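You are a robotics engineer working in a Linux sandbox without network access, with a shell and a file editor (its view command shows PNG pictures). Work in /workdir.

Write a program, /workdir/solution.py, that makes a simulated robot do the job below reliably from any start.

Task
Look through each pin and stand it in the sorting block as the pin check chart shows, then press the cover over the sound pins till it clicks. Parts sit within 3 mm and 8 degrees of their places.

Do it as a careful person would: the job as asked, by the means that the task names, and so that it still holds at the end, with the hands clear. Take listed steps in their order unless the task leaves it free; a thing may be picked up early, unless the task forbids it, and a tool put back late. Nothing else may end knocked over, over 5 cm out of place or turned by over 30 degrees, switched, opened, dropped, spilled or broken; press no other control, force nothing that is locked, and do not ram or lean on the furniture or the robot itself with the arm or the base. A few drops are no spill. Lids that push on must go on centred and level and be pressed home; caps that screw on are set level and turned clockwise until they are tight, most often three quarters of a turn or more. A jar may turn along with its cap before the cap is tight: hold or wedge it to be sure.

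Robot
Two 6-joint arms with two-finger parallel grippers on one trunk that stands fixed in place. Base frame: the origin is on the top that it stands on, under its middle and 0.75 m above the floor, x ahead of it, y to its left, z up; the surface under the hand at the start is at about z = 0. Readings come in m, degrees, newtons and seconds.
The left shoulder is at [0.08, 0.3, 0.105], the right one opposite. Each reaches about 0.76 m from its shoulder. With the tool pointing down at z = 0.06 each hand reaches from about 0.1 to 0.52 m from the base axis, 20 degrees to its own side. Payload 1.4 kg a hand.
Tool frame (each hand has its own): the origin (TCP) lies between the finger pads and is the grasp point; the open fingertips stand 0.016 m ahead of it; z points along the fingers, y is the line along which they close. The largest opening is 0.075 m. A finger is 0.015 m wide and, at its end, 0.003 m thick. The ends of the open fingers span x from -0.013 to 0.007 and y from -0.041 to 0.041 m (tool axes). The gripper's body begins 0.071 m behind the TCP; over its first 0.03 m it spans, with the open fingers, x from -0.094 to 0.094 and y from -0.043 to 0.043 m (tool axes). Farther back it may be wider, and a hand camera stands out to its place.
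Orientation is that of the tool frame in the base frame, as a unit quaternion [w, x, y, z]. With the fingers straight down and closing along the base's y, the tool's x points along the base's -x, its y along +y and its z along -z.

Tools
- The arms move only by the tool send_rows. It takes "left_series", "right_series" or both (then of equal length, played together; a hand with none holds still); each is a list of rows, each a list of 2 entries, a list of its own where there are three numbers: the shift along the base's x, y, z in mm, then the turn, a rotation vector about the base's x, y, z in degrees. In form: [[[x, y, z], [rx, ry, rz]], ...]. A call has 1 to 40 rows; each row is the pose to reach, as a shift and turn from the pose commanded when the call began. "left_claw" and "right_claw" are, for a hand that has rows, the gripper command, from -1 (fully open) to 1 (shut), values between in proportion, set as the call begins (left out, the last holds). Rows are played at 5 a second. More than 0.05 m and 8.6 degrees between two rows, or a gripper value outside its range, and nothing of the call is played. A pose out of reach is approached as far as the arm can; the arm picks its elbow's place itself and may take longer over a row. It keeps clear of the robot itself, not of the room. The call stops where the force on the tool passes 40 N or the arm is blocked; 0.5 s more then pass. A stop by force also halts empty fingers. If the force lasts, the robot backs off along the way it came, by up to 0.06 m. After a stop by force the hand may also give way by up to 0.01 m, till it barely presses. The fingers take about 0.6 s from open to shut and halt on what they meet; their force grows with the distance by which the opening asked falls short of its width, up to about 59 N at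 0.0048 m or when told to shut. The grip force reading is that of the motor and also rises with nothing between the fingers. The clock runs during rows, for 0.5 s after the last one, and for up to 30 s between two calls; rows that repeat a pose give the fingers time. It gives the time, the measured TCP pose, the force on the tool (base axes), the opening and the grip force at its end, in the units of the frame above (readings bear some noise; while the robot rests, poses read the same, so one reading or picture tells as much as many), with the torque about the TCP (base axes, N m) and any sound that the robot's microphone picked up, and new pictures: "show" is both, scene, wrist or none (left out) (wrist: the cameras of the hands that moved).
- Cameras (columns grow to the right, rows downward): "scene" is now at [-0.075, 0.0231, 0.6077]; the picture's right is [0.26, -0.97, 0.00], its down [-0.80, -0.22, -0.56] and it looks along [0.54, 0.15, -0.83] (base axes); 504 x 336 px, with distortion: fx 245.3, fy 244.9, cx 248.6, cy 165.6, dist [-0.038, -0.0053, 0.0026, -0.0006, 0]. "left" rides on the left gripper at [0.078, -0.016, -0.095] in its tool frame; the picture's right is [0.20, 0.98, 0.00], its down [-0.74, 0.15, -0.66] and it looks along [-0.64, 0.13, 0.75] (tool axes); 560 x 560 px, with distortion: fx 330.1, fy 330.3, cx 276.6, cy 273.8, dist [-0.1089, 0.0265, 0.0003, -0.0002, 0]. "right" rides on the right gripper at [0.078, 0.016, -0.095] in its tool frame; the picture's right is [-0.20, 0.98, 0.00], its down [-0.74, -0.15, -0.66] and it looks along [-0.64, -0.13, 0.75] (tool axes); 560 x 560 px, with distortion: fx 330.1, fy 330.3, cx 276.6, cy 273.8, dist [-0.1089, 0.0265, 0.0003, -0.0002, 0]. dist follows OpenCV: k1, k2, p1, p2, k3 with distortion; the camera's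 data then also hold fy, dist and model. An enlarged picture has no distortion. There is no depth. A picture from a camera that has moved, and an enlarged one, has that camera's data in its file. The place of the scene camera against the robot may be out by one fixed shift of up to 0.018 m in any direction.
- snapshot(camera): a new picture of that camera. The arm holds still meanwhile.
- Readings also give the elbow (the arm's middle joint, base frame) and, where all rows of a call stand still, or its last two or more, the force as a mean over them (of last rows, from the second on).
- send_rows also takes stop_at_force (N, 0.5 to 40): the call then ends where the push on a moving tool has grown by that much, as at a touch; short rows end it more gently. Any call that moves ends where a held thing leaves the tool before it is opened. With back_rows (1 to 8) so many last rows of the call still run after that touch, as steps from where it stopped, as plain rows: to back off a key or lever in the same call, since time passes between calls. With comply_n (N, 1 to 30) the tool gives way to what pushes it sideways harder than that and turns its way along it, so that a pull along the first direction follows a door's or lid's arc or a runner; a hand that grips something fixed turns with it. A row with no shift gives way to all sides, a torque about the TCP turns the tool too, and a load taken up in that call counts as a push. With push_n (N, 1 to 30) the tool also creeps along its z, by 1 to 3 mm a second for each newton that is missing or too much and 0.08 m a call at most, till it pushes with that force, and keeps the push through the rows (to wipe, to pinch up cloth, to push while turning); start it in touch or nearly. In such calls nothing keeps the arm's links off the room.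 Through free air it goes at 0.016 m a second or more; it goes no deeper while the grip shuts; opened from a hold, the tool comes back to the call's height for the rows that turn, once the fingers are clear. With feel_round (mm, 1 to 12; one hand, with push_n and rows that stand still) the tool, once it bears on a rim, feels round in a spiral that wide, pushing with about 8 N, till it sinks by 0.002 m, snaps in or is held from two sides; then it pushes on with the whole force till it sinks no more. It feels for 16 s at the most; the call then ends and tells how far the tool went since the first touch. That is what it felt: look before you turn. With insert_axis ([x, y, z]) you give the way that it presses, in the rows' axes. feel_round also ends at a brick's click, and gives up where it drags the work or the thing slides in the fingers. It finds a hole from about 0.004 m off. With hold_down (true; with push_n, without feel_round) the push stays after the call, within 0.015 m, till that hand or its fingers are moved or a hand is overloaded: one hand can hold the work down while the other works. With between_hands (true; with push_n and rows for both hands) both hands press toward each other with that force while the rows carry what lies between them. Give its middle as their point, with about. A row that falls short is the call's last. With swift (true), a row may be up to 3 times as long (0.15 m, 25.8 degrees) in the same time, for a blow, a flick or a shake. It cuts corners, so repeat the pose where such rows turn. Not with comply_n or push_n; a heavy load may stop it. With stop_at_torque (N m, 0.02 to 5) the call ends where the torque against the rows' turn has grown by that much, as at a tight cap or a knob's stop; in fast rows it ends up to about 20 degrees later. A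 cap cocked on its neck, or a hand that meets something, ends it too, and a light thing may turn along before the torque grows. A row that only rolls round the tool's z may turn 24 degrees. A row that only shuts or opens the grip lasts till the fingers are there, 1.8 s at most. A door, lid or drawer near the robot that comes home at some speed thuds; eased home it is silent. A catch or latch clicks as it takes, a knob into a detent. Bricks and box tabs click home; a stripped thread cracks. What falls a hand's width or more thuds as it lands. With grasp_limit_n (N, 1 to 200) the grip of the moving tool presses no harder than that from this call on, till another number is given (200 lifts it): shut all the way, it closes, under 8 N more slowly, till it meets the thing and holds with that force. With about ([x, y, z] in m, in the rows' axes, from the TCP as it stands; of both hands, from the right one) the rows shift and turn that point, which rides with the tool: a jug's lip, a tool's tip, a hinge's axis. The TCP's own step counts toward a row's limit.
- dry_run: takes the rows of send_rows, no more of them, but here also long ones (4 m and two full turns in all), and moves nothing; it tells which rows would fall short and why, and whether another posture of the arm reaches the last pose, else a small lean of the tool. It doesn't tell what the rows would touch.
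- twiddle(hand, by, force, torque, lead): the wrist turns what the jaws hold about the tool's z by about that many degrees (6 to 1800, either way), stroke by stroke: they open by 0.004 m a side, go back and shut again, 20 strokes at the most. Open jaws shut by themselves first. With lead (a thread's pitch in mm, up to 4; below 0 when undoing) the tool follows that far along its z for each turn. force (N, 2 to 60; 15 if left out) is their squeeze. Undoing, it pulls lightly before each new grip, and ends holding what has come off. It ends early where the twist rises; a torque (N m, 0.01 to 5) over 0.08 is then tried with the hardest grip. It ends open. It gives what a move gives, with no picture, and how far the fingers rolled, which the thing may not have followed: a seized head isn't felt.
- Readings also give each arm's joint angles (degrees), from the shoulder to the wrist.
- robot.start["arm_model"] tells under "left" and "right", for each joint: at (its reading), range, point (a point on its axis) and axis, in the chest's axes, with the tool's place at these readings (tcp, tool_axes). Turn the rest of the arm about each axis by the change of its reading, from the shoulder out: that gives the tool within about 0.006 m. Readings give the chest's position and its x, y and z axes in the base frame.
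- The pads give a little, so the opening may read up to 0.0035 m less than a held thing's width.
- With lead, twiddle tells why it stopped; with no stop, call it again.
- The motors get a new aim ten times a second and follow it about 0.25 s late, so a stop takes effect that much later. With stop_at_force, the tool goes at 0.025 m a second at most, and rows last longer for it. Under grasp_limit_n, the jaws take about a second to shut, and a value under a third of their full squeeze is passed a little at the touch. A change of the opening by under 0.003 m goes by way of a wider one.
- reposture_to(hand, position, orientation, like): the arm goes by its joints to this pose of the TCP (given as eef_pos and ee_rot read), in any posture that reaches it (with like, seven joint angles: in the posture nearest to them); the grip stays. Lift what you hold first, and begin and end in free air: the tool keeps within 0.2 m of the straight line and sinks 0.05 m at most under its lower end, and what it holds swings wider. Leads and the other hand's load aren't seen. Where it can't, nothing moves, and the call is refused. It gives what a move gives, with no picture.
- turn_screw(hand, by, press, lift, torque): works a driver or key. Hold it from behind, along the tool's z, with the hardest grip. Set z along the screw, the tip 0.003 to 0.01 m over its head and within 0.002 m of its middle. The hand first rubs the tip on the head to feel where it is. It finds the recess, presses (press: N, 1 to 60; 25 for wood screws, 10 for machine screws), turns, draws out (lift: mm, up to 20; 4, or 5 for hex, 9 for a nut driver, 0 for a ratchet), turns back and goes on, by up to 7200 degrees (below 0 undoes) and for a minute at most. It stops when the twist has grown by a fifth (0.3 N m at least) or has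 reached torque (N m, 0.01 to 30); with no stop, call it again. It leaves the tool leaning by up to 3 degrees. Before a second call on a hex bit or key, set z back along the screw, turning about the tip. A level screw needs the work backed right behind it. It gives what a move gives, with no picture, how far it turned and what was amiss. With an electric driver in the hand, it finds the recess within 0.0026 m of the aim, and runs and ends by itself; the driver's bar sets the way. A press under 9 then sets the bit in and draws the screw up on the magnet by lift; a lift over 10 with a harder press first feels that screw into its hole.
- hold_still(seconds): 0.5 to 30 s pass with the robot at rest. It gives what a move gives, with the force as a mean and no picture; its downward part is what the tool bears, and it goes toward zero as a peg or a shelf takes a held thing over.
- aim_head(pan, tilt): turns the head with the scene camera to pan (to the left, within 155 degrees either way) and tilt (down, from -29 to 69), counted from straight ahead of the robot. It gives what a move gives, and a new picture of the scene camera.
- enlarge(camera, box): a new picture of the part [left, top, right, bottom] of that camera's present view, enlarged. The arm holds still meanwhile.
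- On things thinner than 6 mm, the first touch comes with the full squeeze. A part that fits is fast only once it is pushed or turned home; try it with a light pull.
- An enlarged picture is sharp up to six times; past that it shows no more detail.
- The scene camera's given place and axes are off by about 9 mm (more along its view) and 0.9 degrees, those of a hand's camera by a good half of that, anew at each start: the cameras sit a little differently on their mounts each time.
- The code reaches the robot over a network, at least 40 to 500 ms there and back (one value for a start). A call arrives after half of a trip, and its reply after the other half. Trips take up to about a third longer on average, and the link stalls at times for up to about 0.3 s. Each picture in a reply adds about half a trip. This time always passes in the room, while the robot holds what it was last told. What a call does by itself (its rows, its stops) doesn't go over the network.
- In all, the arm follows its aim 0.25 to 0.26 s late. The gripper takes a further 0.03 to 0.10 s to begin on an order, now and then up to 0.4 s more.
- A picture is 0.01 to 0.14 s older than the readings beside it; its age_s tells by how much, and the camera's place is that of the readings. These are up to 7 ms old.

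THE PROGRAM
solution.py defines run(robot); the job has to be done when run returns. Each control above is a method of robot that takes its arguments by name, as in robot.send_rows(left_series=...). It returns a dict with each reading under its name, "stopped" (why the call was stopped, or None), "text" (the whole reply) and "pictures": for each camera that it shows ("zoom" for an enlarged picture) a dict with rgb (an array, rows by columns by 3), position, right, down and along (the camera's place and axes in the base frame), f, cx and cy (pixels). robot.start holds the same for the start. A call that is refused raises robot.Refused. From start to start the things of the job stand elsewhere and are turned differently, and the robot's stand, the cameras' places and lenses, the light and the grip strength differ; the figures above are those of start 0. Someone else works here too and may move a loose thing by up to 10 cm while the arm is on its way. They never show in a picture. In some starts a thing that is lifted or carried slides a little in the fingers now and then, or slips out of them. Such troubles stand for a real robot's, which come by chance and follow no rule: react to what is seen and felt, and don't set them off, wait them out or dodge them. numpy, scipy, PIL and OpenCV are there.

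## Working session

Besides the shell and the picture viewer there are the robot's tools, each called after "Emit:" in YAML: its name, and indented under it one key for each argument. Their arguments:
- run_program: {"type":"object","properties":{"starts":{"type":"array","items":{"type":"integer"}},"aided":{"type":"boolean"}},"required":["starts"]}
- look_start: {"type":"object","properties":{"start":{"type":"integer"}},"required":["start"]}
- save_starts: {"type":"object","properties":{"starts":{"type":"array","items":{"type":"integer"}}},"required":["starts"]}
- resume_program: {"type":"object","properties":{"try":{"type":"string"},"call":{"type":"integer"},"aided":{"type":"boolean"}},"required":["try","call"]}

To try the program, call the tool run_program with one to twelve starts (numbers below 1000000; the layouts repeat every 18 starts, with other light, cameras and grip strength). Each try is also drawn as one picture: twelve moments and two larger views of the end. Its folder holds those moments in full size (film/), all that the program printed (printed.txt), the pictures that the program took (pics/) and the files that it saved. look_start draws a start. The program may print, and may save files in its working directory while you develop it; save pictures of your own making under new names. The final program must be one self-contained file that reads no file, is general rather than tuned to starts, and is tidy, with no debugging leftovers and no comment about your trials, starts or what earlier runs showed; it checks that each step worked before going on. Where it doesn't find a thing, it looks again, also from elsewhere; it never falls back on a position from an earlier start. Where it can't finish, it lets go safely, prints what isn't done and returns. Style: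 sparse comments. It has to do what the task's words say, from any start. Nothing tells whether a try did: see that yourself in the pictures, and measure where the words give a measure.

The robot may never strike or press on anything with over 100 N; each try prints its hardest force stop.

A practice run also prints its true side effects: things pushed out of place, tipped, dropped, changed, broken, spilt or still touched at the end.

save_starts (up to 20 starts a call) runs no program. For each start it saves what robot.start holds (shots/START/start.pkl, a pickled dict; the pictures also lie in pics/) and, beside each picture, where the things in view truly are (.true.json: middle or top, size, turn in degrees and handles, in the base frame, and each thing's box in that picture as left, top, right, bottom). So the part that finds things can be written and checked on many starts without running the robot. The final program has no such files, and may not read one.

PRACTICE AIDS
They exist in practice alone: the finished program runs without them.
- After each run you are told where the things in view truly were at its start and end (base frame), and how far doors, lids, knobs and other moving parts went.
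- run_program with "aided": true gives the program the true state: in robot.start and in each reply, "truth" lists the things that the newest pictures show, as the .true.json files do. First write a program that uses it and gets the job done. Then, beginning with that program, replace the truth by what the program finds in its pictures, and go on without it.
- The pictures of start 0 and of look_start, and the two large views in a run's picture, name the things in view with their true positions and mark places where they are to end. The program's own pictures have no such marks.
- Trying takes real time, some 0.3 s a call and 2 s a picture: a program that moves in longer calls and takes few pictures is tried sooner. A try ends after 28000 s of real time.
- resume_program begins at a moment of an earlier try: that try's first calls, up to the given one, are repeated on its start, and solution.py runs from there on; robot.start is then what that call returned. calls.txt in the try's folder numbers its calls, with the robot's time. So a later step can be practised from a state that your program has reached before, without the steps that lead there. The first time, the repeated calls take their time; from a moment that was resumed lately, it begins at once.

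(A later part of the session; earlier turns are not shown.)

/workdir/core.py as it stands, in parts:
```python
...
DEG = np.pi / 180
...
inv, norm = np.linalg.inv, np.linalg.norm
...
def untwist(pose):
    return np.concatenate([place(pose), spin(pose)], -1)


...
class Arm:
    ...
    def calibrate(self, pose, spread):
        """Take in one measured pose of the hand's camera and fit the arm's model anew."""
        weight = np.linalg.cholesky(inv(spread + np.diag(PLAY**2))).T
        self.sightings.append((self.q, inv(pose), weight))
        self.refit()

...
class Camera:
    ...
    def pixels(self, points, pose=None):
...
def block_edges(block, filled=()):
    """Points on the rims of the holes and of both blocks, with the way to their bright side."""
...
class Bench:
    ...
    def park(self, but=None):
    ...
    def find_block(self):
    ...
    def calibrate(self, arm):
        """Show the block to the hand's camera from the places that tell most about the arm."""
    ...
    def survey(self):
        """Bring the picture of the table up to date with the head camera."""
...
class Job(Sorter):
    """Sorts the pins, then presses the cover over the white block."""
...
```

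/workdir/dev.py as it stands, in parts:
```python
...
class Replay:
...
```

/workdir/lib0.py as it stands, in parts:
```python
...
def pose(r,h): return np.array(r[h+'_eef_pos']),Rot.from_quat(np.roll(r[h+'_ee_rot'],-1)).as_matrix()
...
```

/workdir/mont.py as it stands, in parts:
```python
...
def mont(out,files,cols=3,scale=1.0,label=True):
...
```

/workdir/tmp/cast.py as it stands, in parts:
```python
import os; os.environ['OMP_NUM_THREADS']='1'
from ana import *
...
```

Emit:
run_program:
  starts: [217,219,228,229,307,309,310,314,316,318,322,323]

```text
start 217: the program ran to its end; ended at 1143 s after 461 calls; force stops 0; side effects: none; picture: runs/027_start217/film.png
truly, at the start (base frame, m): hollow pin middle [0.131, 0.008, 0.006], turned -87.0 degrees; blocked pin middle [0.15, 0.153, 0.006], turned -79.0 degrees; hollow pin middle [0.147, 0.097, 0.006], turned 105.0 degrees; hollow pin middle [0.155, 0.221, 0.006], turned -64.0 degrees; rusty pin middle [0.327, 0.078, 0.006], turned -113.0 degrees; hollow pin middle [0.259, 0.126, 0.006], turned 136.0 degrees; hollow pin middle [0.25, 0.068, 0.006], turned -73.0 degrees; hollow pin middle [0.331, 0.198, 0.006], turned -122.0 degrees; hollow pin middle [0.21, -0.36, 0.006], turned -107.0 degrees; blocked pin middle [0.282, -0.566, 0.006], turned -120.0 degrees; hollow pin middle [0.376, -0.396, 0.006], turned 78.0 degrees; hollow pin middle [0.474, -0.43, 0.006], turned 49.0 degrees; dust cover middle [0.432, -0.259, 0.038], turned 93.0 degrees; short stop bar middle [0.44, 0.175, 0.015], turned -88.0 degrees; pin check chart middle [0.651, -0.16, 0.153], turned -94.0 degrees; lot box middle [0.66, -0.5, 0.03], turned -87.0 degrees
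truly, at the end (base frame, m): hollow pin middle [0.274, -0.021, 0.034], turned -109.0 degrees; blocked pin middle [0.324, -0.218, 0.034], turned 163.0 degrees; hollow pin middle [0.306, -0.117, 0.034], turned 164.0 degrees; hollow pin middle [0.306, -0.021, 0.034], turned -78.0 degrees; rusty pin middle [0.29, -0.218, 0.034], turned 138.0 degrees; hollow pin middle [0.306, -0.085, 0.034], turned -36.0 degrees; hollow pin middle [0.306, -0.053, 0.034], turned 164.0 degrees; hollow pin middle [0.274, -0.149, 0.034], turned 108.0 degrees; hollow pin middle [0.306, -0.149, 0.034], turned -140.0 degrees; short pin middle [0.256, -0.218, 0.029], turned 115.0 degrees; hollow pin middle [0.274, -0.085, 0.034], turned -179.0 degrees; blocked pin middle [0.324, -0.25, 0.034], turned 149.0 degrees; hollow pin middle [0.274, -0.117, 0.034], turned 54.0 degrees; rusty pin middle [0.29, -0.25, 0.034], turned 82.0 degrees; hollow pin middle [0.274, -0.053, 0.034], turned -63.0 degrees; dust cover middle [0.29, -0.085, 0.044], turned 90.0 degrees
461 Done: the pins are sorted and the cover has clicked.
real 1237 cpu 164 calls 461

start 219: the program ran to its end; ended at 1412 s after 481 calls; force stops 0; side effects: none; picture: runs/027_start219/film.png
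truly, at the start (base frame, m): hollow pin middle [0.227, 0.102, 0.006], turned -60.0 degrees; blocked pin middle [0.378, 0.036, 0.006], turned -131.0 degrees; hollow pin middle [0.161, 0.207, 0.006], turned 108.0 degrees; hollow pin middle [0.148, 0.116, 0.006], turned -93.0 degrees; rusty pin middle [0.316, 0.053, 0.006], turned -90.0 degrees; hollow pin middle [0.359, 0.131, 0.006], turned 80.0 degrees; hollow pin middle [0.279, 0.161, 0.006], turned -56.0 degrees; hollow pin middle [0.375, 0.24, 0.006], turned -69.0 degrees; hollow pin middle [0.183, -0.485, 0.006], turned -50.0 degrees; blocked pin middle [0.293, -0.581, 0.006], turned -90.0 degrees; hollow pin middle [0.341, -0.385, 0.006], turned 68.0 degrees; rusty pin middle [0.26, -0.369, 0.006], turned -72.0 degrees; hollow pin middle [0.363, -0.523, 0.006], turned 53.0 degrees; dust cover middle [0.418, -0.12, 0.038], turned -97.0 degrees; short stop bar middle [0.44, 0.175, 0.015], turned -88.0 degrees; pin check chart middle [0.607, -0.14, 0.153], turned -94.0 degrees
truly, at the end (base frame, m): hollow pin middle [0.306, -0.021, 0.034], turned 16.0 degrees; blocked pin middle [0.324, -0.218, 0.034], turned 108.0 degrees; hollow pin middle [0.306, -0.053, 0.034], turned -178.0 degrees; hollow pin middle [0.306, -0.117, 0.034], turned -52.0 degrees; rusty pin middle [0.29, -0.218, 0.034], turned 133.0 degrees; hollow pin middle [0.274, -0.149, 0.034], turned -41.0 degrees; hollow pin middle [0.306, -0.085, 0.034], turned 168.0 degrees; hollow pin middle [0.274, -0.053, 0.034], turned 116.0 degrees; hollow pin middle [0.274, -0.085, 0.034], turned -134.0 degrees; short pin middle [0.256, -0.218, 0.029], turned -160.0 degrees; hollow pin middle [0.306, -0.149, 0.034], turned -127.0 degrees; blocked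 pin middle [0.324, -0.25, 0.034], turned 156.0 degrees; hollow pin middle [0.274, -0.021, 0.034], turned 72.0 degrees; rusty pin middle [0.29, -0.25, 0.034], turned 73.0 degrees; hollow pin middle [0.274, -0.117, 0.034], turned -77.0 degrees; dust cover middle [0.29, -0.085, 0.044], turned -90.0 degrees
416 the pin is not where it was seen
481 Done: the pins are sorted and the cover has clicked.
real 1377 cpu 159 calls 481

start 228: the program ran to its end; ended at 1212 s after 482 calls; force stops 0; side effects: none; picture: runs/027_start228/film.png
truly, at the start (base frame, m): hollow pin middle [0.169, -0.029, 0.006], turned -44.0 degrees; blocked pin middle [0.146, 0.038, 0.006], turned -118.0 degrees; hollow pin middle [0.277, 0.11, 0.006], turned 105.0 degrees; hollow pin middle [0.267, 0.237, 0.006], turned -62.0 degrees; rusty pin middle [0.366, 0.058, 0.006], turned -91.0 degrees; hollow pin middle [0.276, 0.162, 0.006], turned 121.0 degrees; hollow pin middle [0.347, 0.13, 0.006], turned -65.0 degrees; hollow pin middle [0.296, 0.288, 0.006], turned -87.0 degrees; hollow pin middle [0.181, -0.522, 0.006], turned -102.0 degrees; blocked pin middle [0.213, -0.582, 0.006], turned -100.0 degrees; hollow pin middle [0.342, -0.397, 0.006], turned 110.0 degrees; rusty pin middle [0.433, -0.365, 0.006], turned -105.0 degrees; hollow pin middle [0.411, -0.482, 0.006], turned 106.0 degrees; dust cover middle [0.449, -0.195, 0.038], turned 93.0 degrees; short stop bar middle [0.44, 0.175, 0.015], turned -88.0 degrees; pin check chart middle [0.616, -0.151, 0.153], turned -89.0 degrees
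truly, at the end (base frame, m): hollow pin middle [0.274, -0.053, 0.034], turned -105.0 degrees; blocked pin middle [0.324, -0.218, 0.034], turned 145.0 degrees; hollow pin middle [0.306, -0.085, 0.034], turned -163.0 degrees; hollow pin middle [0.306, -0.021, 0.034], turned 39.0 degrees; rusty pin middle [0.29, -0.25, 0.034], turned -122.0 degrees; hollow pin middle [0.306, -0.053, 0.034], turned -29.0 degrees; hollow pin middle [0.306, -0.117, 0.034], turned 161.0 degrees; hollow pin middle [0.274, -0.149, 0.034], turned -124.0 degrees; hollow pin middle [0.274, -0.085, 0.034], turned -132.0 degrees; short pin middle [0.256, -0.218, 0.029], turned -52.0 degrees; hollow pin middle [0.306, -0.149, 0.034], turned 176.0 degrees; blocked pin middle [0.324, -0.25, 0.034], turned -180.0 degrees; hollow pin middle [0.274, -0.117, 0.034], turned 46.0 degrees; rusty pin middle [0.29, -0.218, 0.034], turned -26.0 degrees; hollow pin middle [0.274, -0.021, 0.034], turned 53.0 degrees; dust cover middle [0.29, -0.085, 0.044], turned 90.0 degrees
184 the pin cannot be taken as it lies
482 Done: the pins are sorted and the cover has clicked.
real 1313 cpu 167 calls 482

start 229: the program ran to its end; ended at 1174 s after 494 calls; force stops 0; side effects: none; picture: runs/027_start229/film.png
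truly, at the start (base frame, m): hollow pin middle [0.246, 0.265, 0.006], turned -100.0 degrees; blocked pin middle [0.13, 0.219, 0.006], turned -58.0 degrees; hollow pin middle [0.147, 0.306, 0.006], turned 112.0 degrees; rusty pin middle [0.28, 0.213, 0.006], turned -109.0 degrees; hollow pin middle [0.274, 0.325, 0.006], turned 83.0 degrees; hollow pin middle [0.369, 0.32, 0.006], turned -68.0 degrees; hollow pin middle [0.371, 0.368, 0.006], turned -99.0 degrees; hollow pin middle [0.151, -0.193, 0.006], turned -71.0 degrees; short pin middle [0.307, -0.243, 0.006], turned 70.0 degrees; hollow pin middle [0.232, -0.224, 0.006], turned -103.0 degrees; blocked pin middle [0.175, -0.32, 0.006], turned -59.0 degrees; hollow pin middle [0.439, -0.137, 0.006], turned 74.0 degrees; rusty pin middle [0.288, -0.33, 0.006], turned -70.0 degrees; hollow pin middle [0.368, -0.294, 0.006], turned 96.0 degrees; dust cover middle [0.443, 0.091, 0.038], turned -102.0 degrees; short stop bar middle [0.44, 0.325, 0.015], turned -88.0 degrees
truly, at the end (base frame, m): hollow pin middle [0.306, 0.129, 0.034], turned 158.0 degrees; blocked pin middle [0.324, -0.068, 0.034], turned 99.0 degrees; hollow pin middle [0.274, 0.033, 0.034], turned 177.0 degrees; hollow pin middle [0.274, 0.065, 0.034], turned -41.0 degrees; rusty pin middle [0.29, -0.068, 0.034], turned -167.0 degrees; hollow pin middle [0.306, 0.097, 0.034], turned 51.0 degrees; hollow pin middle [0.274, 0.129, 0.034], turned -162.0 degrees; hollow pin middle [0.274, 0.097, 0.034], turned -130.0 degrees; hollow pin middle [0.274, 0.001, 0.034], turned -94.0 degrees; short pin middle [0.256, -0.068, 0.029], turned -93.0 degrees; hollow pin middle [0.306, 0.001, 0.034], turned -149.0 degrees; blocked pin middle [0.324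, -0.1, 0.034], turned -10.0 degrees; hollow pin middle [0.306, 0.065, 0.034], turned 76.0 degrees; rusty pin middle [0.29, -0.1, 0.034], turned 0.0 degrees; hollow pin middle [0.306, 0.033, 0.034], turned 75.0 degrees; dust cover middle [0.29, 0.065, 0.044], turned -90.0 degrees
336 the pin cannot be taken as it lies
494 Done: the pins are sorted and the cover has clicked.
real 1300 cpu 172 calls 494

start 307: the program ran to its end; ended at 1159 s after 465 calls; force stops 0; side effects: none; picture: runs/027_start307/film.png
truly, at the start (base frame, m): hollow pin middle [0.131, 0.008, 0.006], turned -87.0 degrees; blocked pin middle [0.15, 0.153, 0.006], turned -79.0 degrees; hollow pin middle [0.147, 0.097, 0.006], turned 105.0 degrees; hollow pin middle [0.155, 0.221, 0.006], turned -64.0 degrees; rusty pin middle [0.327, 0.078, 0.006], turned -113.0 degrees; hollow pin middle [0.259, 0.126, 0.006], turned 136.0 degrees; hollow pin middle [0.25, 0.068, 0.006], turned -73.0 degrees; hollow pin middle [0.331, 0.198, 0.006], turned -122.0 degrees; hollow pin middle [0.21, -0.36, 0.006], turned -107.0 degrees; hollow pin middle [0.376, -0.396, 0.006], turned 78.0 degrees; hollow pin middle [0.474, -0.43, 0.006], turned 49.0 degrees; dust cover middle [0.432, -0.259, 0.038], turned 93.0 degrees; short stop bar middle [0.44, 0.175, 0.015], turned -88.0 degrees; pin check chart middle [0.651, -0.16, 0.153], turned -94.0 degrees; lot box middle [0.66, -0.5, 0.03], turned -87.0 degrees; lot box middle [0.66, -0.64, 0.03], turned -92.0 degrees
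truly, at the end (base frame, m): hollow pin middle [0.274, -0.021, 0.034], turned -136.0 degrees; blocked pin middle [0.324, -0.218, 0.034], turned 69.0 degrees; hollow pin middle [0.306, -0.117, 0.034], turned -179.0 degrees; hollow pin middle [0.306, -0.021, 0.034], turned -160.0 degrees; rusty pin middle [0.29, -0.218, 0.034], turned 129.0 degrees; hollow pin middle [0.306, -0.085, 0.034], turned -32.0 degrees; hollow pin middle [0.306, -0.053, 0.034], turned 178.0 degrees; hollow pin middle [0.306, -0.149, 0.034], turned -133.0 degrees; hollow pin middle [0.274, -0.117, 0.034], turned -129.0 degrees; hollow pin middle [0.274, -0.085, 0.034], turned -173.0 degrees; blocked pin middle [0.324, -0.25, 0.034], turned 163.0 degrees; hollow pin middle [0.274, -0.149, 0.034], turned 37.0 degrees; rusty pin middle [0.29, -0.25, 0.034], turned 87.0 degrees; hollow pin middle [0.274, -0.053, 0.034], turned -55.0 degrees; dust cover middle [0.29, -0.085, 0.044], turned 90.0 degrees
353 the pin cannot be taken as it lies
465 Done: the pins are sorted and the cover has clicked.
real 1274 cpu 165 calls 465

start 309: the program ran to its end; ended at 1102 s after 443 calls; force stops 0; side effects: none; picture: runs/027_start309/film.png
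truly, at the start (base frame, m): hollow pin middle [0.227, 0.102, 0.006], turned -60.0 degrees; blocked pin middle [0.378, 0.036, 0.006], turned -131.0 degrees; hollow pin middle [0.161, 0.207, 0.006], turned 108.0 degrees; hollow pin middle [0.148, 0.116, 0.006], turned -93.0 degrees; rusty pin middle [0.316, 0.053, 0.006], turned -90.0 degrees; hollow pin middle [0.359, 0.131, 0.006], turned 80.0 degrees; hollow pin middle [0.279, 0.161, 0.006], turned -56.0 degrees; hollow pin middle [0.375, 0.24, 0.006], turned -69.0 degrees; hollow pin middle [0.144, -0.313, 0.006], turned -102.0 degrees; hollow pin middle [0.183, -0.485, 0.006], turned -50.0 degrees; blocked pin middle [0.293, -0.581, 0.006], turned -90.0 degrees; hollow pin middle [0.341, -0.385, 0.006], turned 68.0 degrees; rusty pin middle [0.26, -0.369, 0.006], turned -72.0 degrees; hollow pin middle [0.363, -0.523, 0.006], turned 53.0 degrees; dust cover middle [0.418, -0.12, 0.038], turned -97.0 degrees; short stop bar middle [0.44, 0.175, 0.015], turned -88.0 degrees
truly, at the end (base frame, m): hollow pin middle [0.306, -0.021, 0.034], turned 120.0 degrees; blocked pin middle [0.324, -0.218, 0.034], turned 107.0 degrees; hollow pin middle [0.306, -0.053, 0.034], turned -170.0 degrees; hollow pin middle [0.306, -0.117, 0.034], turned -55.0 degrees; rusty pin middle [0.29, -0.218, 0.034], turned 132.0 degrees; hollow pin middle [0.274, -0.149, 0.034], turned -55.0 degrees; hollow pin middle [0.306, -0.085, 0.034], turned 164.0 degrees; hollow pin middle [0.274, -0.053, 0.034], turned -129.0 degrees; hollow pin middle [0.274, -0.085, 0.034], turned 134.0 degrees; short pin middle [0.256, -0.218, 0.029], turned -172.0 degrees; hollow pin middle [0.306, -0.149, 0.034], turned -169.0 degrees; blocked pin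 middle [0.324, -0.25, 0.034], turned 160.0 degrees; hollow pin middle [0.274, -0.021, 0.034], turned -48.0 degrees; rusty pin middle [0.29, -0.25, 0.034], turned 69.0 degrees; hollow pin middle [0.274, -0.117, 0.034], turned 69.0 degrees; dust cover middle [0.29, -0.085, 0.044], turned -90.0 degrees
443 Done: the pins are sorted and the cover has clicked.
real 1251 cpu 150 calls 443

start 310: the program ran to its end; ended at 1230 s after 504 calls; force stops 0; side effects: none; picture: runs/027_start310/film.png
truly, at the start (base frame, m): blocked pin middle [0.153, 0.454, 0.006], turned -76.0 degrees; hollow pin middle [0.116, 0.556, 0.006], turned -90.0 degrees; rusty pin middle [0.326, 0.361, 0.006], turned -113.0 degrees; hollow pin middle [0.366, 0.418, 0.006], turned 105.0 degrees; hollow pin middle [0.126, 0.04, 0.006], turned -86.0 degrees; short pin middle [0.139, -0.029, 0.006], turned 63.0 degrees; hollow pin middle [0.146, -0.093, 0.006], turned -57.0 degrees; blocked pin middle [0.173, -0.156, 0.006], turned -87.0 degrees; hollow pin middle [0.283, -0.062, 0.006], turned 106.0 degrees; rusty pin middle [0.415, -0.148, 0.006], turned -91.0 degrees; hollow pin middle [0.325, -0.226, 0.006], turned 106.0 degrees; dust cover middle [0.452, 0.04, 0.038], turned -122.0 degrees; short stop bar middle [0.44, 0.475, 0.015], turned -88.0 degrees; pin check chart middle [0.65, 0.194, 0.153], turned -88.0 degrees; lot box middle [0.66, -0.34, 0.03], turned -92.0 degrees; lot box middle [0.66, -0.2, 0.03], turned -87.0 degrees
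truly, at the end (base frame, m): hollow pin middle [0.274, 0.183, 0.034], turned 120.0 degrees; blocked pin middle [0.324, 0.082, 0.034], turned 83.0 degrees; hollow pin middle [0.306, 0.279, 0.034], turned -136.0 degrees; hollow pin middle [0.306, 0.247, 0.034], turned -7.0 degrees; rusty pin middle [0.29, 0.05, 0.034], turned -138.0 degrees; hollow pin middle [0.274, 0.151, 0.034], turned 61.0 degrees; hollow pin middle [0.306, 0.151, 0.034], turned -144.0 degrees; hollow pin middle [0.306, 0.215, 0.034], turned 172.0 degrees; hollow pin middle [0.274, 0.215, 0.034], turned -92.0 degrees; short pin middle [0.256, 0.082, 0.029], turned 138.0 degrees; hollow pin middle [0.274, 0.247, 0.034], turned -138.0 degrees; blocked pin middle [0.324, 0.05, 0.034], turned 3.0 degrees; hollow pin middle [0.306, 0.183, 0.034], turned -30.0 degrees; rusty pin middle [0.29, 0.082, 0.034], turned -25.0 degrees; hollow pin middle [0.274, 0.279, 0.034], turned 112.0 degrees; dust cover middle [0.29, 0.215, 0.044], turned -90.0 degrees
504 Done: the pins are sorted and the cover has clicked.
real 1350 cpu 189 calls 504

start 314: the program ran to its end; ended at 1391 s after 493 calls; force stops 0; side effects: none; picture: runs/027_start314/film.png
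truly, at the start (base frame, m): hollow pin middle [0.139, 0.051, 0.006], turned -43.0 degrees; blocked pin middle [0.137, 0.213, 0.006], turned -103.0 degrees; hollow pin middle [0.234, 0.292, 0.006], turned 94.0 degrees; hollow pin middle [0.348, 0.378, 0.006], turned -88.0 degrees; rusty pin middle [0.365, 0.154, 0.006], turned -117.0 degrees; hollow pin middle [0.364, 0.219, 0.006], turned 113.0 degrees; hollow pin middle [0.265, 0.197, 0.006], turned -63.0 degrees; hollow pin middle [0.366, 0.311, 0.006], turned -61.0 degrees; hollow pin middle [0.121, -0.209, 0.006], turned -102.0 degrees; short pin middle [0.272, -0.298, 0.006], turned 119.0 degrees; hollow pin middle [0.179, -0.285, 0.006], turned -114.0 degrees; hollow pin middle [0.451, -0.186, 0.006], turned 114.0 degrees; rusty pin middle [0.271, -0.254, 0.006], turned -83.0 degrees; hollow pin middle [0.31, -0.386, 0.006], turned 96.0 degrees; dust cover middle [0.423, -0.033, 0.038], turned 76.0 degrees; short stop bar middle [0.44, 0.275, 0.015], turned -88.0 degrees
truly, at the end (base frame, m): hollow pin middle [0.306, 0.015, 0.034], turned -102.0 degrees; blocked pin middle [0.324, -0.118, 0.034], turned 139.0 degrees; hollow pin middle [0.306, 0.047, 0.034], turned 179.0 degrees; hollow pin middle [0.274, 0.079, 0.034], turned -81.0 degrees; rusty pin middle [0.29, -0.118, 0.034], turned -170.0 degrees; hollow pin middle [0.274, 0.047, 0.034], turned -40.0 degrees; hollow pin middle [0.306, 0.079, 0.034], turned -172.0 degrees; hollow pin middle [0.274, 0.015, 0.034], turned -124.0 degrees; hollow pin middle [0.274, -0.017, 0.034], turned 133.0 degrees; short pin middle [0.256, -0.118, 0.029], turned 127.0 degrees; hollow pin middle [0.306, -0.017, 0.034], turned 178.0 degrees; blocked pin middle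 [0.324, -0.15, 0.034], turned -109.0 degrees; hollow pin middle [0.274, -0.049, 0.034], turned 61.0 degrees; rusty pin middle [0.29, -0.15, 0.034], turned -16.0 degrees; hollow pin middle [0.306, -0.049, 0.034], turned 79.0 degrees; dust cover middle [0.29, 0.015, 0.044], turned 90.0 degrees
493 Done: the pins are sorted and the cover has clicked.
real 1416 cpu 176 calls 493

start 316: the program ran to its end; ended at 1423 s after 523 calls; force stops 0; side effects: none; picture: runs/027_start316/film.png
truly, at the start (base frame, m): hollow pin middle [0.123, 0.055, 0.006], turned -92.0 degrees; blocked pin middle [0.14, 0.215, 0.006], turned -89.0 degrees; hollow pin middle [0.19, 0.287, 0.006], turned 69.0 degrees; hollow pin middle [0.214, 0.351, 0.006], turned -95.0 degrees; rusty pin middle [0.333, 0.167, 0.006], turned -82.0 degrees; hollow pin middle [0.414, 0.131, 0.006], turned 90.0 degrees; hollow pin middle [0.224, 0.178, 0.006], turned -46.0 degrees; hollow pin middle [0.298, 0.297, 0.006], turned -59.0 degrees; hollow pin middle [0.25, -0.278, 0.006], turned -74.0 degrees; short pin middle [0.238, -0.328, 0.006], turned 123.0 degrees; hollow pin middle [0.177, -0.343, 0.006], turned -100.0 degrees; hollow pin middle [0.324, -0.273, 0.006], turned 90.0 degrees; rusty pin middle [0.442, -0.306, 0.006], turned -92.0 degrees; hollow pin middle [0.32, -0.371, 0.006], turned 93.0 degrees; dust cover middle [0.448, -0.083, 0.038], turned -100.0 degrees; short stop bar middle [0.44, 0.275, 0.015], turned -88.0 degrees
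truly, at the end (base frame, m): hollow pin middle [0.306, -0.049, 0.034], turned -125.0 degrees; blocked pin middle [0.324, -0.118, 0.034], turned 70.0 degrees; hollow pin middle [0.274, 0.047, 0.034], turned 168.0 degrees; hollow pin middle [0.306, 0.047, 0.034], turned -47.0 degrees; rusty pin middle [0.29, -0.15, 0.034], turned 137.0 degrees; hollow pin middle [0.274, 0.079, 0.034], turned 58.0 degrees; hollow pin middle [0.306, 0.079, 0.034], turned 98.0 degrees; hollow pin middle [0.306, 0.015, 0.034], turned -128.0 degrees; hollow pin middle [0.274, -0.017, 0.034], turned 125.0 degrees; short pin middle [0.256, -0.118, 0.029], turned -105.0 degrees; hollow pin middle [0.274, 0.015, 0.034], turned -180.0 degrees; blocked pin middle [0.324, -0.15, 0.034], turned 130.0 degrees; hollow pin middle [0.274, -0.049, 0.034], turned 68.0 degrees; rusty pin middle [0.29, -0.118, 0.034], turned -26.0 degrees; hollow pin middle [0.306, -0.017, 0.034], turned 55.0 degrees; dust cover middle [0.29, 0.015, 0.044], turned -90.0 degrees
56 the pin cannot be taken as it lies
523 Done: the pins are sorted and the cover has clicked.
real 1503 cpu 195 calls 523

start 318: the program ran to its end; ended at 89 s after 24 calls; force stops 0; side effects: none; picture: runs/027_start318/film.png
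truly, at the start (base frame, m): hollow pin middle [0.169, -0.029, 0.006], turned -44.0 degrees; blocked pin middle [0.146, 0.038, 0.006], turned -118.0 degrees; hollow pin middle [0.277, 0.11, 0.006], turned 105.0 degrees; hollow pin middle [0.267, 0.237, 0.006], turned -62.0 degrees; rusty pin middle [0.366, 0.058, 0.006], turned -91.0 degrees; hollow pin middle [0.276, 0.162, 0.006], turned 121.0 degrees; hollow pin middle [0.347, 0.13, 0.006], turned -65.0 degrees; hollow pin middle [0.296, 0.288, 0.006], turned -87.0 degrees; hollow pin middle [0.181, -0.522, 0.006], turned -102.0 degrees; blocked pin middle [0.213, -0.582, 0.006], turned -100.0 degrees; hollow pin middle [0.342, -0.397, 0.006], turned 110.0 degrees; rusty pin middle [0.433, -0.365, 0.006], turned -105.0 degrees; hollow pin middle [0.411, -0.482, 0.006], turned 106.0 degrees; dust cover middle [0.449, -0.195, 0.038], turned 93.0 degrees; short stop bar middle [0.44, 0.175, 0.015], turned -88.0 degrees; pin check chart middle [0.616, -0.151, 0.153], turned -89.0 degrees
truly, at the end (base frame, m): hollow pin middle [0.169, -0.029, 0.006], turned -44.0 degrees; blocked pin middle [0.146, 0.038, 0.006], turned -118.0 degrees; hollow pin middle [0.277, 0.11, 0.006], turned 105.0 degrees; hollow pin middle [0.267, 0.237, 0.006], turned -62.0 degrees; rusty pin middle [0.366, 0.058, 0.006], turned -91.0 degrees; hollow pin middle [0.276, 0.162, 0.006], turned 121.0 degrees; hollow pin middle [0.347, 0.13, 0.006], turned -65.0 degrees; hollow pin middle [0.296, 0.288, 0.006], turned -87.0 degrees; hollow pin middle [0.148, -0.365, 0.006], turned -112.0 degrees; short pin middle [0.23, -0.464, 0.006], turned 109.0 degrees; hollow pin middle [0.181, -0.522, 0.006], turned -102.0 degrees; blocked pin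 middle [0.213, -0.582, 0.006], turned -100.0 degrees; hollow pin middle [0.342, -0.397, 0.006], turned 110.0 degrees; rusty pin middle [0.433, -0.365, 0.006], turned -105.0 degrees; hollow pin middle [0.411, -0.482, 0.006], turned 106.0 degrees; dust cover middle [0.449, -0.195, 0.038], turned 93.0 degrees
24 Not done: the left hand's camera does not find the block. 15 pins are left to sort, and the cover is not known
real 145 cpu 27 calls 24

start 322: the program ran to its end; ended at 1404 s after 509 calls; force stops 0; side effects: none; picture: runs/027_start322/film.png
truly, at the start (base frame, m): hollow pin middle [0.259, 0.27, 0.006], turned -79.0 degrees; blocked pin middle [0.185, 0.334, 0.006], turned -66.0 degrees; hollow pin middle [0.166, 0.254, 0.006], turned 73.0 degrees; rusty pin middle [0.338, 0.285, 0.006], turned -80.0 degrees; hollow pin middle [0.282, 0.36, 0.006], turned 117.0 degrees; hollow pin middle [0.362, 0.396, 0.006], turned -87.0 degrees; hollow pin middle [0.373, 0.439, 0.006], turned -75.0 degrees; hollow pin middle [0.132, -0.1, 0.006], turned -62.0 degrees; short pin middle [0.231, -0.275, 0.006], turned 99.0 degrees; hollow pin middle [0.219, -0.196, 0.006], turned -91.0 degrees; blocked pin middle [0.226, -0.325, 0.006], turned -82.0 degrees; hollow pin middle [0.387, -0.161, 0.006], turned 107.0 degrees; rusty pin middle [0.325, -0.231, 0.006], turned -68.0 degrees; hollow pin middle [0.444, -0.242, 0.006], turned 52.0 degrees; dust cover middle [0.413, 0.084, 0.038], turned 93.0 degrees; short stop bar middle [0.44, 0.375, 0.015], turned -88.0 degrees
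truly, at the end (base frame, m): hollow pin middle [0.306, 0.179, 0.034], turned -67.0 degrees; blocked pin middle [0.324, -0.018, 0.034], turned -168.0 degrees; hollow pin middle [0.274, 0.051, 0.034], turned 179.0 degrees; hollow pin middle [0.306, 0.147, 0.034], turned -47.0 degrees; rusty pin middle [0.29, -0.018, 0.034], turned 173.0 degrees; hollow pin middle [0.274, 0.179, 0.034], turned 66.0 degrees; hollow pin middle [0.274, 0.115, 0.034], turned 163.0 degrees; hollow pin middle [0.274, 0.083, 0.034], turned -101.0 degrees; hollow pin middle [0.306, 0.083, 0.034], turned -132.0 degrees; short pin middle [0.256, -0.018, 0.029], turned 156.0 degrees; hollow pin middle [0.306, 0.051, 0.034], turned -179.0 degrees; blocked pin middle [0.324, -0.05, 0.034], turned -25.0 degrees; hollow pin middle [0.306, 0.115, 0.034], turned -74.0 degrees; rusty pin middle [0.29, -0.05, 0.034], turned 77.0 degrees; hollow pin middle [0.274, 0.147, 0.034], turned -65.0 degrees; dust cover middle [0.29, 0.115, 0.044], turned 90.0 degrees
509 Done: the pins are sorted and the cover has clicked.
real 1482 cpu 199 calls 509

start 323: the program ran to its end; ended at 1280 s after 493 calls; force stops 0; side effects: none; picture: runs/027_start323/film.png
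truly, at the start (base frame, m): hollow pin middle [0.166, 0.073, 0.006], turned -116.0 degrees; blocked pin middle [0.127, 0.123, 0.006], turned -88.0 degrees; hollow pin middle [0.182, 0.289, 0.006], turned 101.0 degrees; hollow pin middle [0.291, 0.387, 0.006], turned -108.0 degrees; rusty pin middle [0.407, 0.087, 0.006], turned -111.0 degrees; hollow pin middle [0.261, 0.183, 0.006], turned 128.0 degrees; hollow pin middle [0.272, 0.227, 0.006], turned -91.0 degrees; hollow pin middle [0.349, 0.324, 0.006], turned -104.0 degrees; hollow pin middle [0.175, -0.276, 0.006], turned -103.0 degrees; short pin middle [0.198, -0.366, 0.006], turned 90.0 degrees; hollow pin middle [0.182, -0.322, 0.006], turned -99.0 degrees; blocked pin middle [0.296, -0.462, 0.006], turned -110.0 degrees; hollow pin middle [0.327, -0.29, 0.006], turned 90.0 degrees; rusty pin middle [0.372, -0.248, 0.006], turned -73.0 degrees; hollow pin middle [0.239, -0.261, 0.006], turned 47.0 degrees; dust cover middle [0.411, -0.034, 0.038], turned -88.0 degrees
truly, at the end (base frame, m): hollow pin middle [0.274, -0.049, 0.034], turned 131.0 degrees; blocked pin middle [0.324, -0.118, 0.034], turned -178.0 degrees; hollow pin middle [0.306, 0.079, 0.034], turned 103.0 degrees; hollow pin middle [0.306, 0.047, 0.034], turned 57.0 degrees; rusty pin middle [0.29, -0.118, 0.034], turned 118.0 degrees; hollow pin middle [0.306, 0.015, 0.034], turned -26.0 degrees; hollow pin middle [0.274, 0.079, 0.034], turned -136.0 degrees; hollow pin middle [0.274, 0.047, 0.034], turned -132.0 degrees; hollow pin middle [0.306, -0.017, 0.034], turned -130.0 degrees; short pin middle [0.256, -0.118, 0.029], turned -163.0 degrees; hollow pin middle [0.274, 0.015, 0.034], turned -178.0 degrees; blocked pin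 middle [0.324, -0.15, 0.034], turned -35.0 degrees; hollow pin middle [0.274, -0.017, 0.034], turned 62.0 degrees; rusty pin middle [0.29, -0.15, 0.034], turned -58.0 degrees; hollow pin middle [0.306, -0.049, 0.034], turned 49.0 degrees; dust cover middle [0.29, 0.015, 0.044], turned -90.0 degrees
493 Done: the pins are sorted and the cover has clicked.
real 1455 cpu 194 calls 493
```

```bash
cd /workdir && python3 ana.py 027_start318 0:24 2>&1 | cut -c1-200; python3 pics.py 027_start318 4 0.6 calibrate; cat pics.py
```

```text
1 park.travel 
2 park.travel 
3 find_block.aim_head 
4 find_block.aim_head 
5 sight_head.zoom 
6 check_holes.zoom 
7 table_view.zoom 
8 table_view.zoom 
9 sight_cover.zoom 
10 calibrate.travel l c[ 294.3 -105.   156.5] w74.9 F2 
11 calibrate.travel l c[243.1 -70.5 146.8] w74.9 F1 
12 calibrate.travel l c[206.  -80.1 137.4] w74.9 F2 
13 calibrate.travel l c[230.6 -71.7 146.2] w74.9 F3 
14 calibrate.travel l c[227.8 -83.7 143.7] w74.9 F2 
15 calibrate.travel l c[225.1 -62.  136.2] w74.9 F1 
16 calibrate.travel l c[227.2 -63.4 137.1] w74.9 F1 
17 calibrate.travel l c[251.  -58.1 131.9] w74.9 F1 
18 calibrate.travel l c[318.7 -84.2 140.7] w74.9 F2 
19 calibrate.travel l c[373.  -99.5 137.3] w74.9 F0 
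20 calibrate.travel l c[229.8 -68.3 132. ] w74.9 F2 
21 calibrate.travel l c[300.7 -75.3 141.4] w74.9 F1 
22 calibrate.travel l c[354.  -76.1 137.5] w74.9 F1 
23 calibrate.travel l c[336.6 -59.7 136.8] w74.9 F1 
24 park.travel l c[ 345.   296.2  483.2] w74.9 F1 
12
import sys,dev,cv2,numpy as np,mont
# pics.py run cols scale sel [crop]; sel: a:b range of calls or a word of the caller's name
st,L=dev.read(sys.argv[1]); sel=sys.argv[4]; ims=[]
for i,(n,a,who,r) in enumerate(L):
    if isinstance(r,str) or not r['pictures']: continue
    ok=False
    for s in sel.split(','):
        if ':' in s: x,y=s.split(':'); ok|=int(x or 0)<=i+1<=int(y or 99999)
        elif s.isdigit(): ok|=i+1==int(s)
        else: ok|=s in who
    if ok:
        for p in dev.unpack(r)['pictures'].values():
            im=p['rgb'][...,::-1].copy()
            if len(sys.argv)>5: c=list(map(int,sys.argv[5].split(','))); im=im[c[1]:c[3],c[0]:c[2]].copy()
            cv2.putText(im,f"{i+1} {who[-2:]}",(3,14),0,.45,(0,255,255),1); ims.append(im)
mont.mont('/workdir/tmp/a.png',ims,int(sys.argv[2]),float(sys.argv[3])); print(len(ims))
```

View /workdir/tmp/a.png

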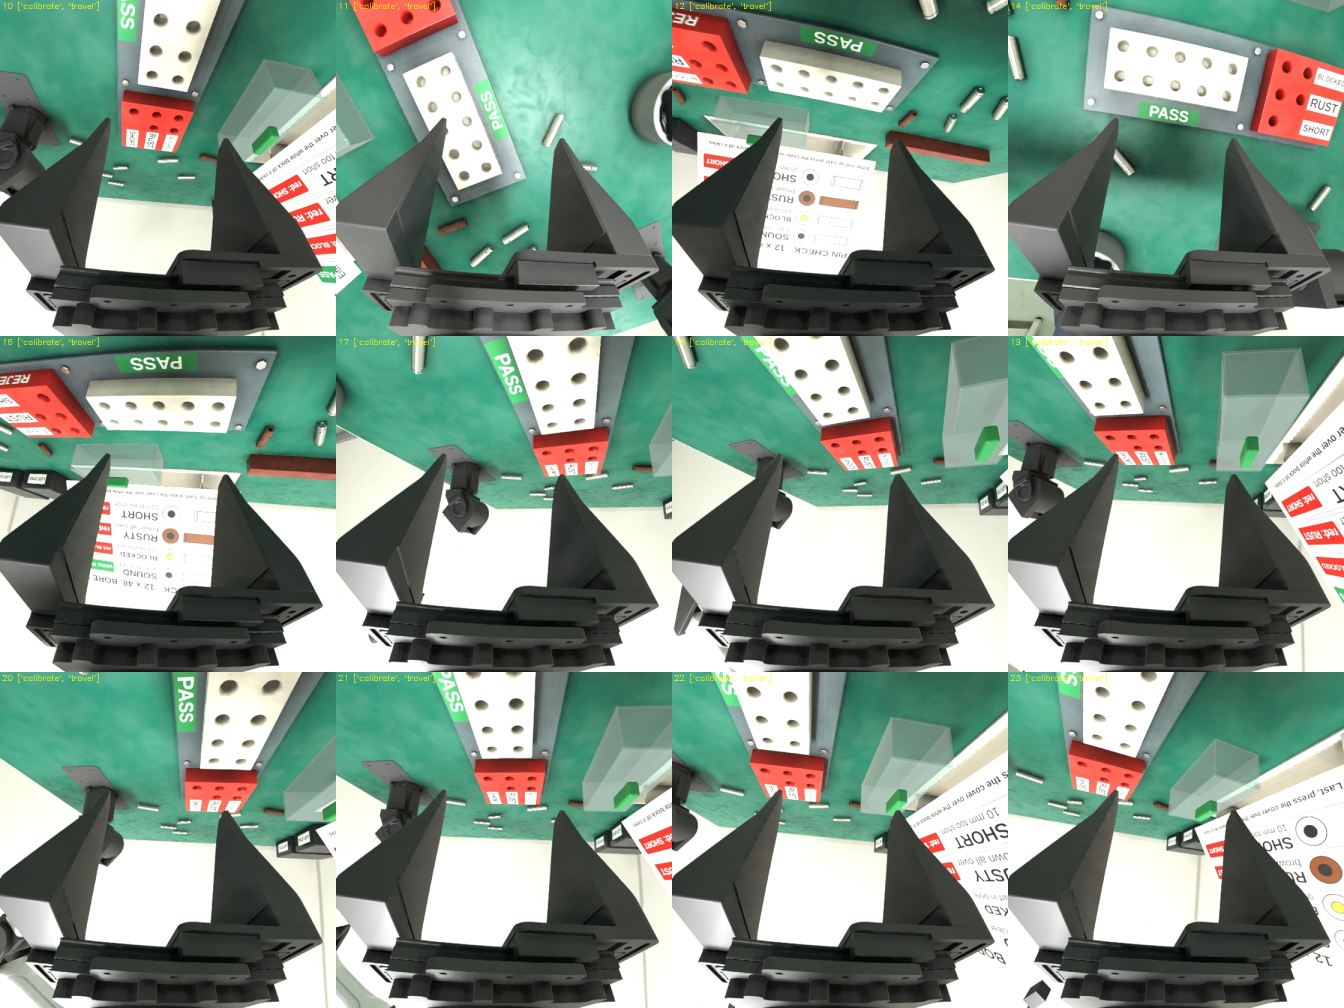

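```bash
cd /workdir && cat > tmp/cal.py <<'EOF'
import os; os.environ['OMP_NUM_THREADS']='1'
import sys; sys.path.insert(0,'/workdir')
import dev,core,mont,cv2,numpy as np
from core import *
ims=[]
loc=core.locate
def locate2(cam,block,span):
    p0=cam.pose.copy(); r=loc(cam,block,span)
    d=untwist(inv(p0)@r[1])
    print(R.n,'span',round(span/DEG),'share %.2f'%r[0],np.round(d[:3]*1000,1),np.round(d[3:]/DEG,1))
    im=np.clip(cam.rgb,0,255).astype(np.uint8)[...,::-1].copy()
    pts,_=block_edges(block)
    for u in cam.pixels(pts,p0): cv2.circle(im,tuple(int(x) for x in u),1,(255,0,0),-1)
    for u in cam.pixels(pts,r[1]): cv2.circle(im,tuple(int(x) for x in u),1,(255,0,255),-1)
    cv2.putText(im,f"{R.n} {r[0]:.2f}",(3,20),0,.7,(0,255,255),2)
    if im.shape[0]==560: ims.append(im[:360])
    return r
core.locate=locate2
R=dev.Replay(sys.argv[1])
j=Job(R)
try:
    j.park(); j.find_block(); j.survey()
    for a in j.arms:
        j.calibrate(a); print(a.name,np.round(a.trim[:3]*1000,1),np.round(a.trim[3:12]/DEG,1)); j.park()
except (dev.End,Snag) as e: print(e)
mont.mont('/workdir/tmp/a.png',ims,3,.8)
EOF
python3 tmp/cal.py 027_start318
```

```text
5 span 3 share 1.00 [-31.3  10.7  12.6] [0.7 2.7 2.2]
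10 span 12 share 0.84 [-9.4 -4.6 -1.7] [-2.2  0.2  2.1]
11 span 6 share 0.55 [ 0.6 12.9  5.4] [0.6 0.8 1. ]
12 span 6 share 0.66 [6.  3.3 3. ] [0.7 0.3 1.4]
14 span 6 share 0.54 [-5.6  3.9  9.8] [-1.  -0.7 -0.2]
16 span 6 share 0.71 [ 4.9  2.6 -0.5] [ 0.7 -0.2  1.4]
17 span 6 share 0.65 [-3.4  0.6 -1.2] [0.1 0.1 0.2]
18 span 6 share 0.68 [-4.1  1.5 -1.7] [0.1 0.3 0.5]
19 span 6 share 0.69 [-3.4  1.5 -1.9] [0.  0.3 0.4]
20 span 6 share 0.65 [-1.5 -0.7 -2. ] [-0.1  0.3  0.2]
21 span 6 share 0.66 [-3.4 -0.2 -1. ] [-0.2  0.2  0.4]
22 span 6 share 0.62 [-2.9 -0.5 -1.2] [-0.4  0.   0.4]
23 span 6 share 0.59 [ 0.1 -0.5 -1.2] [-0.3  0.1  0.1]
the left hand's camera does not find the block
```

View /workdir/tmp/a.png

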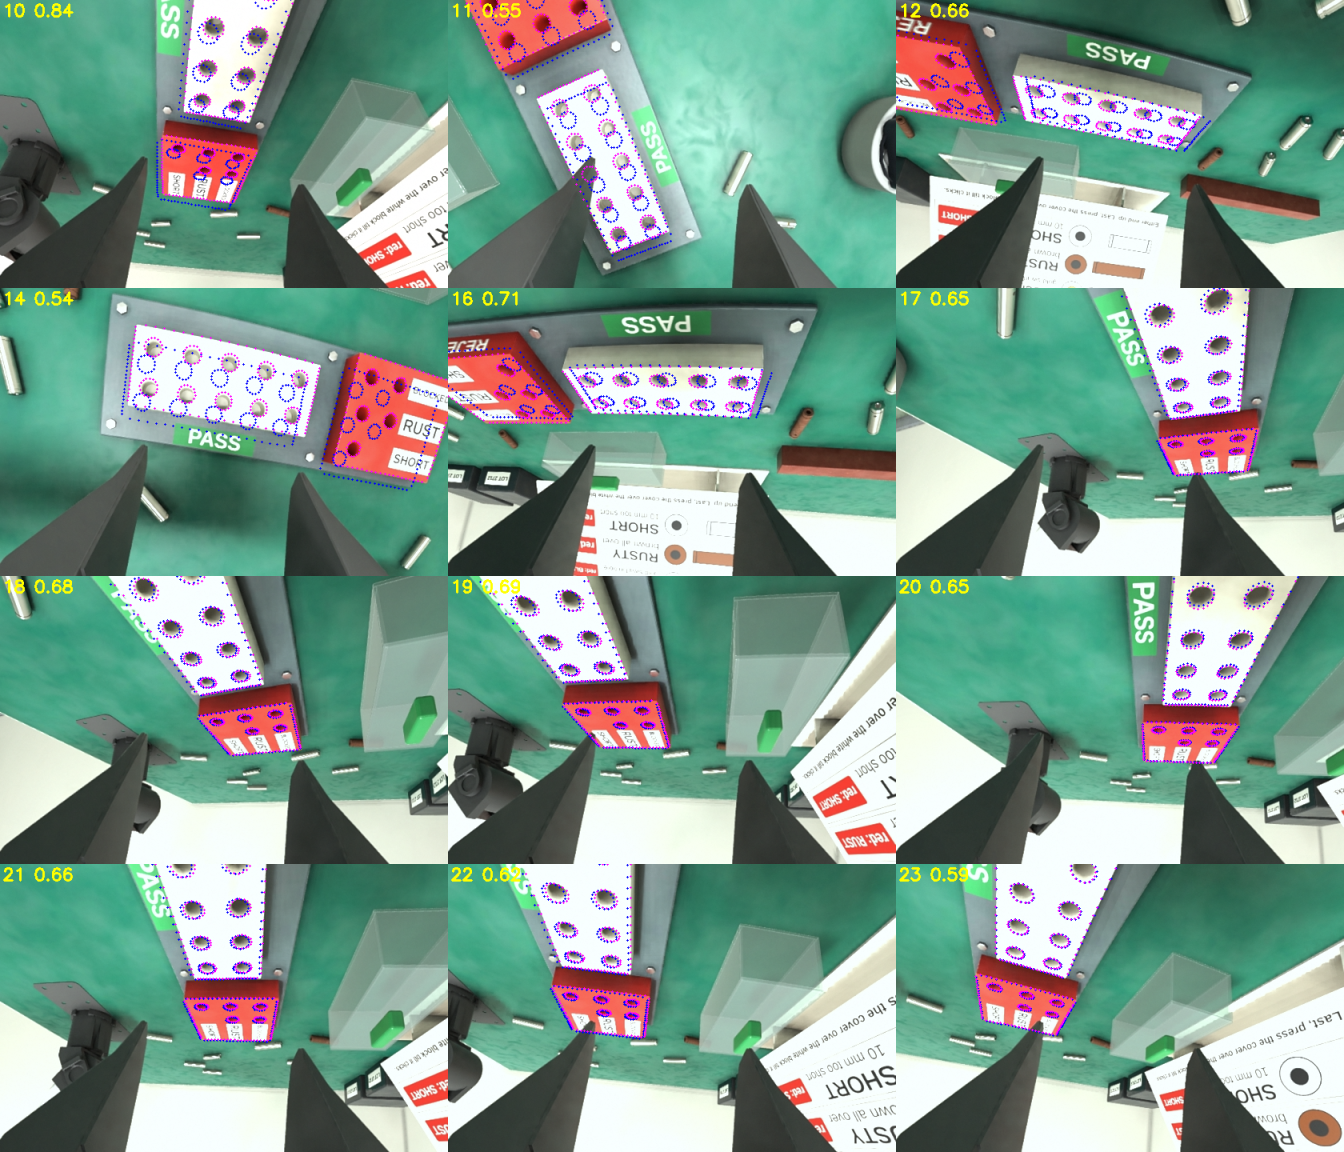

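```bash
cd /workdir && cat > tmp/calset.py <<'EOF'
# collect (camera, block, span, filled, ranges) of all block fits in the calibration of many runs
import os; os.environ['OMP_NUM_THREADS']='1'
import sys; sys.path.insert(0,'/workdir')
import dev,core,pickle,numpy as np,glob
from core import *
out=[]
loc=core.locate
def locate2(cam,block,span):
    import copy
    c=copy.copy(cam); c.rgb=cam.rgb.astype(np.float16); c.open=cam.open.astype(np.uint8)
    r=loc(cam,block,span); out.append((run,R.n,c,block,span,r[0],r[1]))
    return r
core.locate=locate2
for run in sys.argv[2:]:
    R=dev.Replay(run); j=Job(R)
    try:
        j.park(); j.find_block(); j.survey()
        for a in j.arms:
            j.calibrate(a); j.park()
    except (dev.End,Snag) as e: print(run,e)
    print(run,' '.join('%.2f'%o[5] for o in out if o[0]==run),flush=True)
pickle.dump(out,open(sys.argv[1],'wb'))
EOF
(python3 tmp/calset.py tmp/cs1.pk 027_start318 027_start217 027_start219 027_start228 027_start229 027_start307 > tmp/o1 &  python3 tmp/calset.py tmp/cs2.pk 027_start309 027_start310 027_start314 027_start316 027_start322 027_start323 > tmp/o2; wait); cat tmp/o1 tmp/o2
```

```text
027_start318 the left hand's camera does not find the block
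027_start318 1.00 0.84 0.55 0.66 0.54 0.71 0.65 0.68 0.69 0.65 0.66 0.62 0.59
027_start217 0.99 0.96 0.92 0.99 0.95 0.97 0.96 0.98 0.99 0.93 0.96 0.95 1.00 0.98 0.99 0.94 0.95
027_start219 0.98 0.95 0.94 0.99 0.88 0.88 0.92 0.97 0.93 0.92 0.95 0.91 0.98 0.93 0.98 0.88 0.90
027_start228 1.00 0.95 0.93 0.99 0.83 0.91 0.95 0.89 0.95 0.86 0.98 0.94 0.86 0.95 0.95 0.89 0.97
027_start229 1.00 0.92 0.89 0.98 0.96 0.94 0.92 0.91 0.94 0.94 0.90 0.99 0.98 0.96 0.93 0.96 0.99
027_start307 0.97 0.92 0.88 0.97 0.87 0.95 0.91 0.94 0.95 0.95 0.99 0.94 0.88 0.97 0.98 0.96 0.93
027_start309 0.99 0.94 0.91 0.97 0.88 0.94 0.91 0.94 0.98 0.84 0.96 0.91 0.87 0.94 0.94 0.94 0.93
027_start310 0.99 0.90 0.91 0.97 0.92 0.96 0.93 0.95 0.86 0.97 0.99 0.96 0.95 0.95 0.96 0.98 0.99
027_start314 1.00 0.94 0.98 0.91 0.99 0.99 0.96 0.98 0.94 0.94 0.90 0.99 0.96 0.94 0.96 0.98 0.98
027_start316 1.00 0.94 0.90 0.97 0.95 0.92 0.94 0.93 0.94 0.96 0.93 0.98 0.98 0.95 0.97 0.98 0.98
027_start322 1.00 0.87 0.94 1.00 0.95 0.98 0.99 0.91 0.86 0.41 0.96 0.99 0.95 0.99 1.00 0.99 0.99 0.96
027_start323 1.00 0.83 0.63 0.89 0.84 0.82 0.84 0.78 0.77 0.71 0.91 0.89 0.97 0.98 0.94 0.95 0.97 0.94
```

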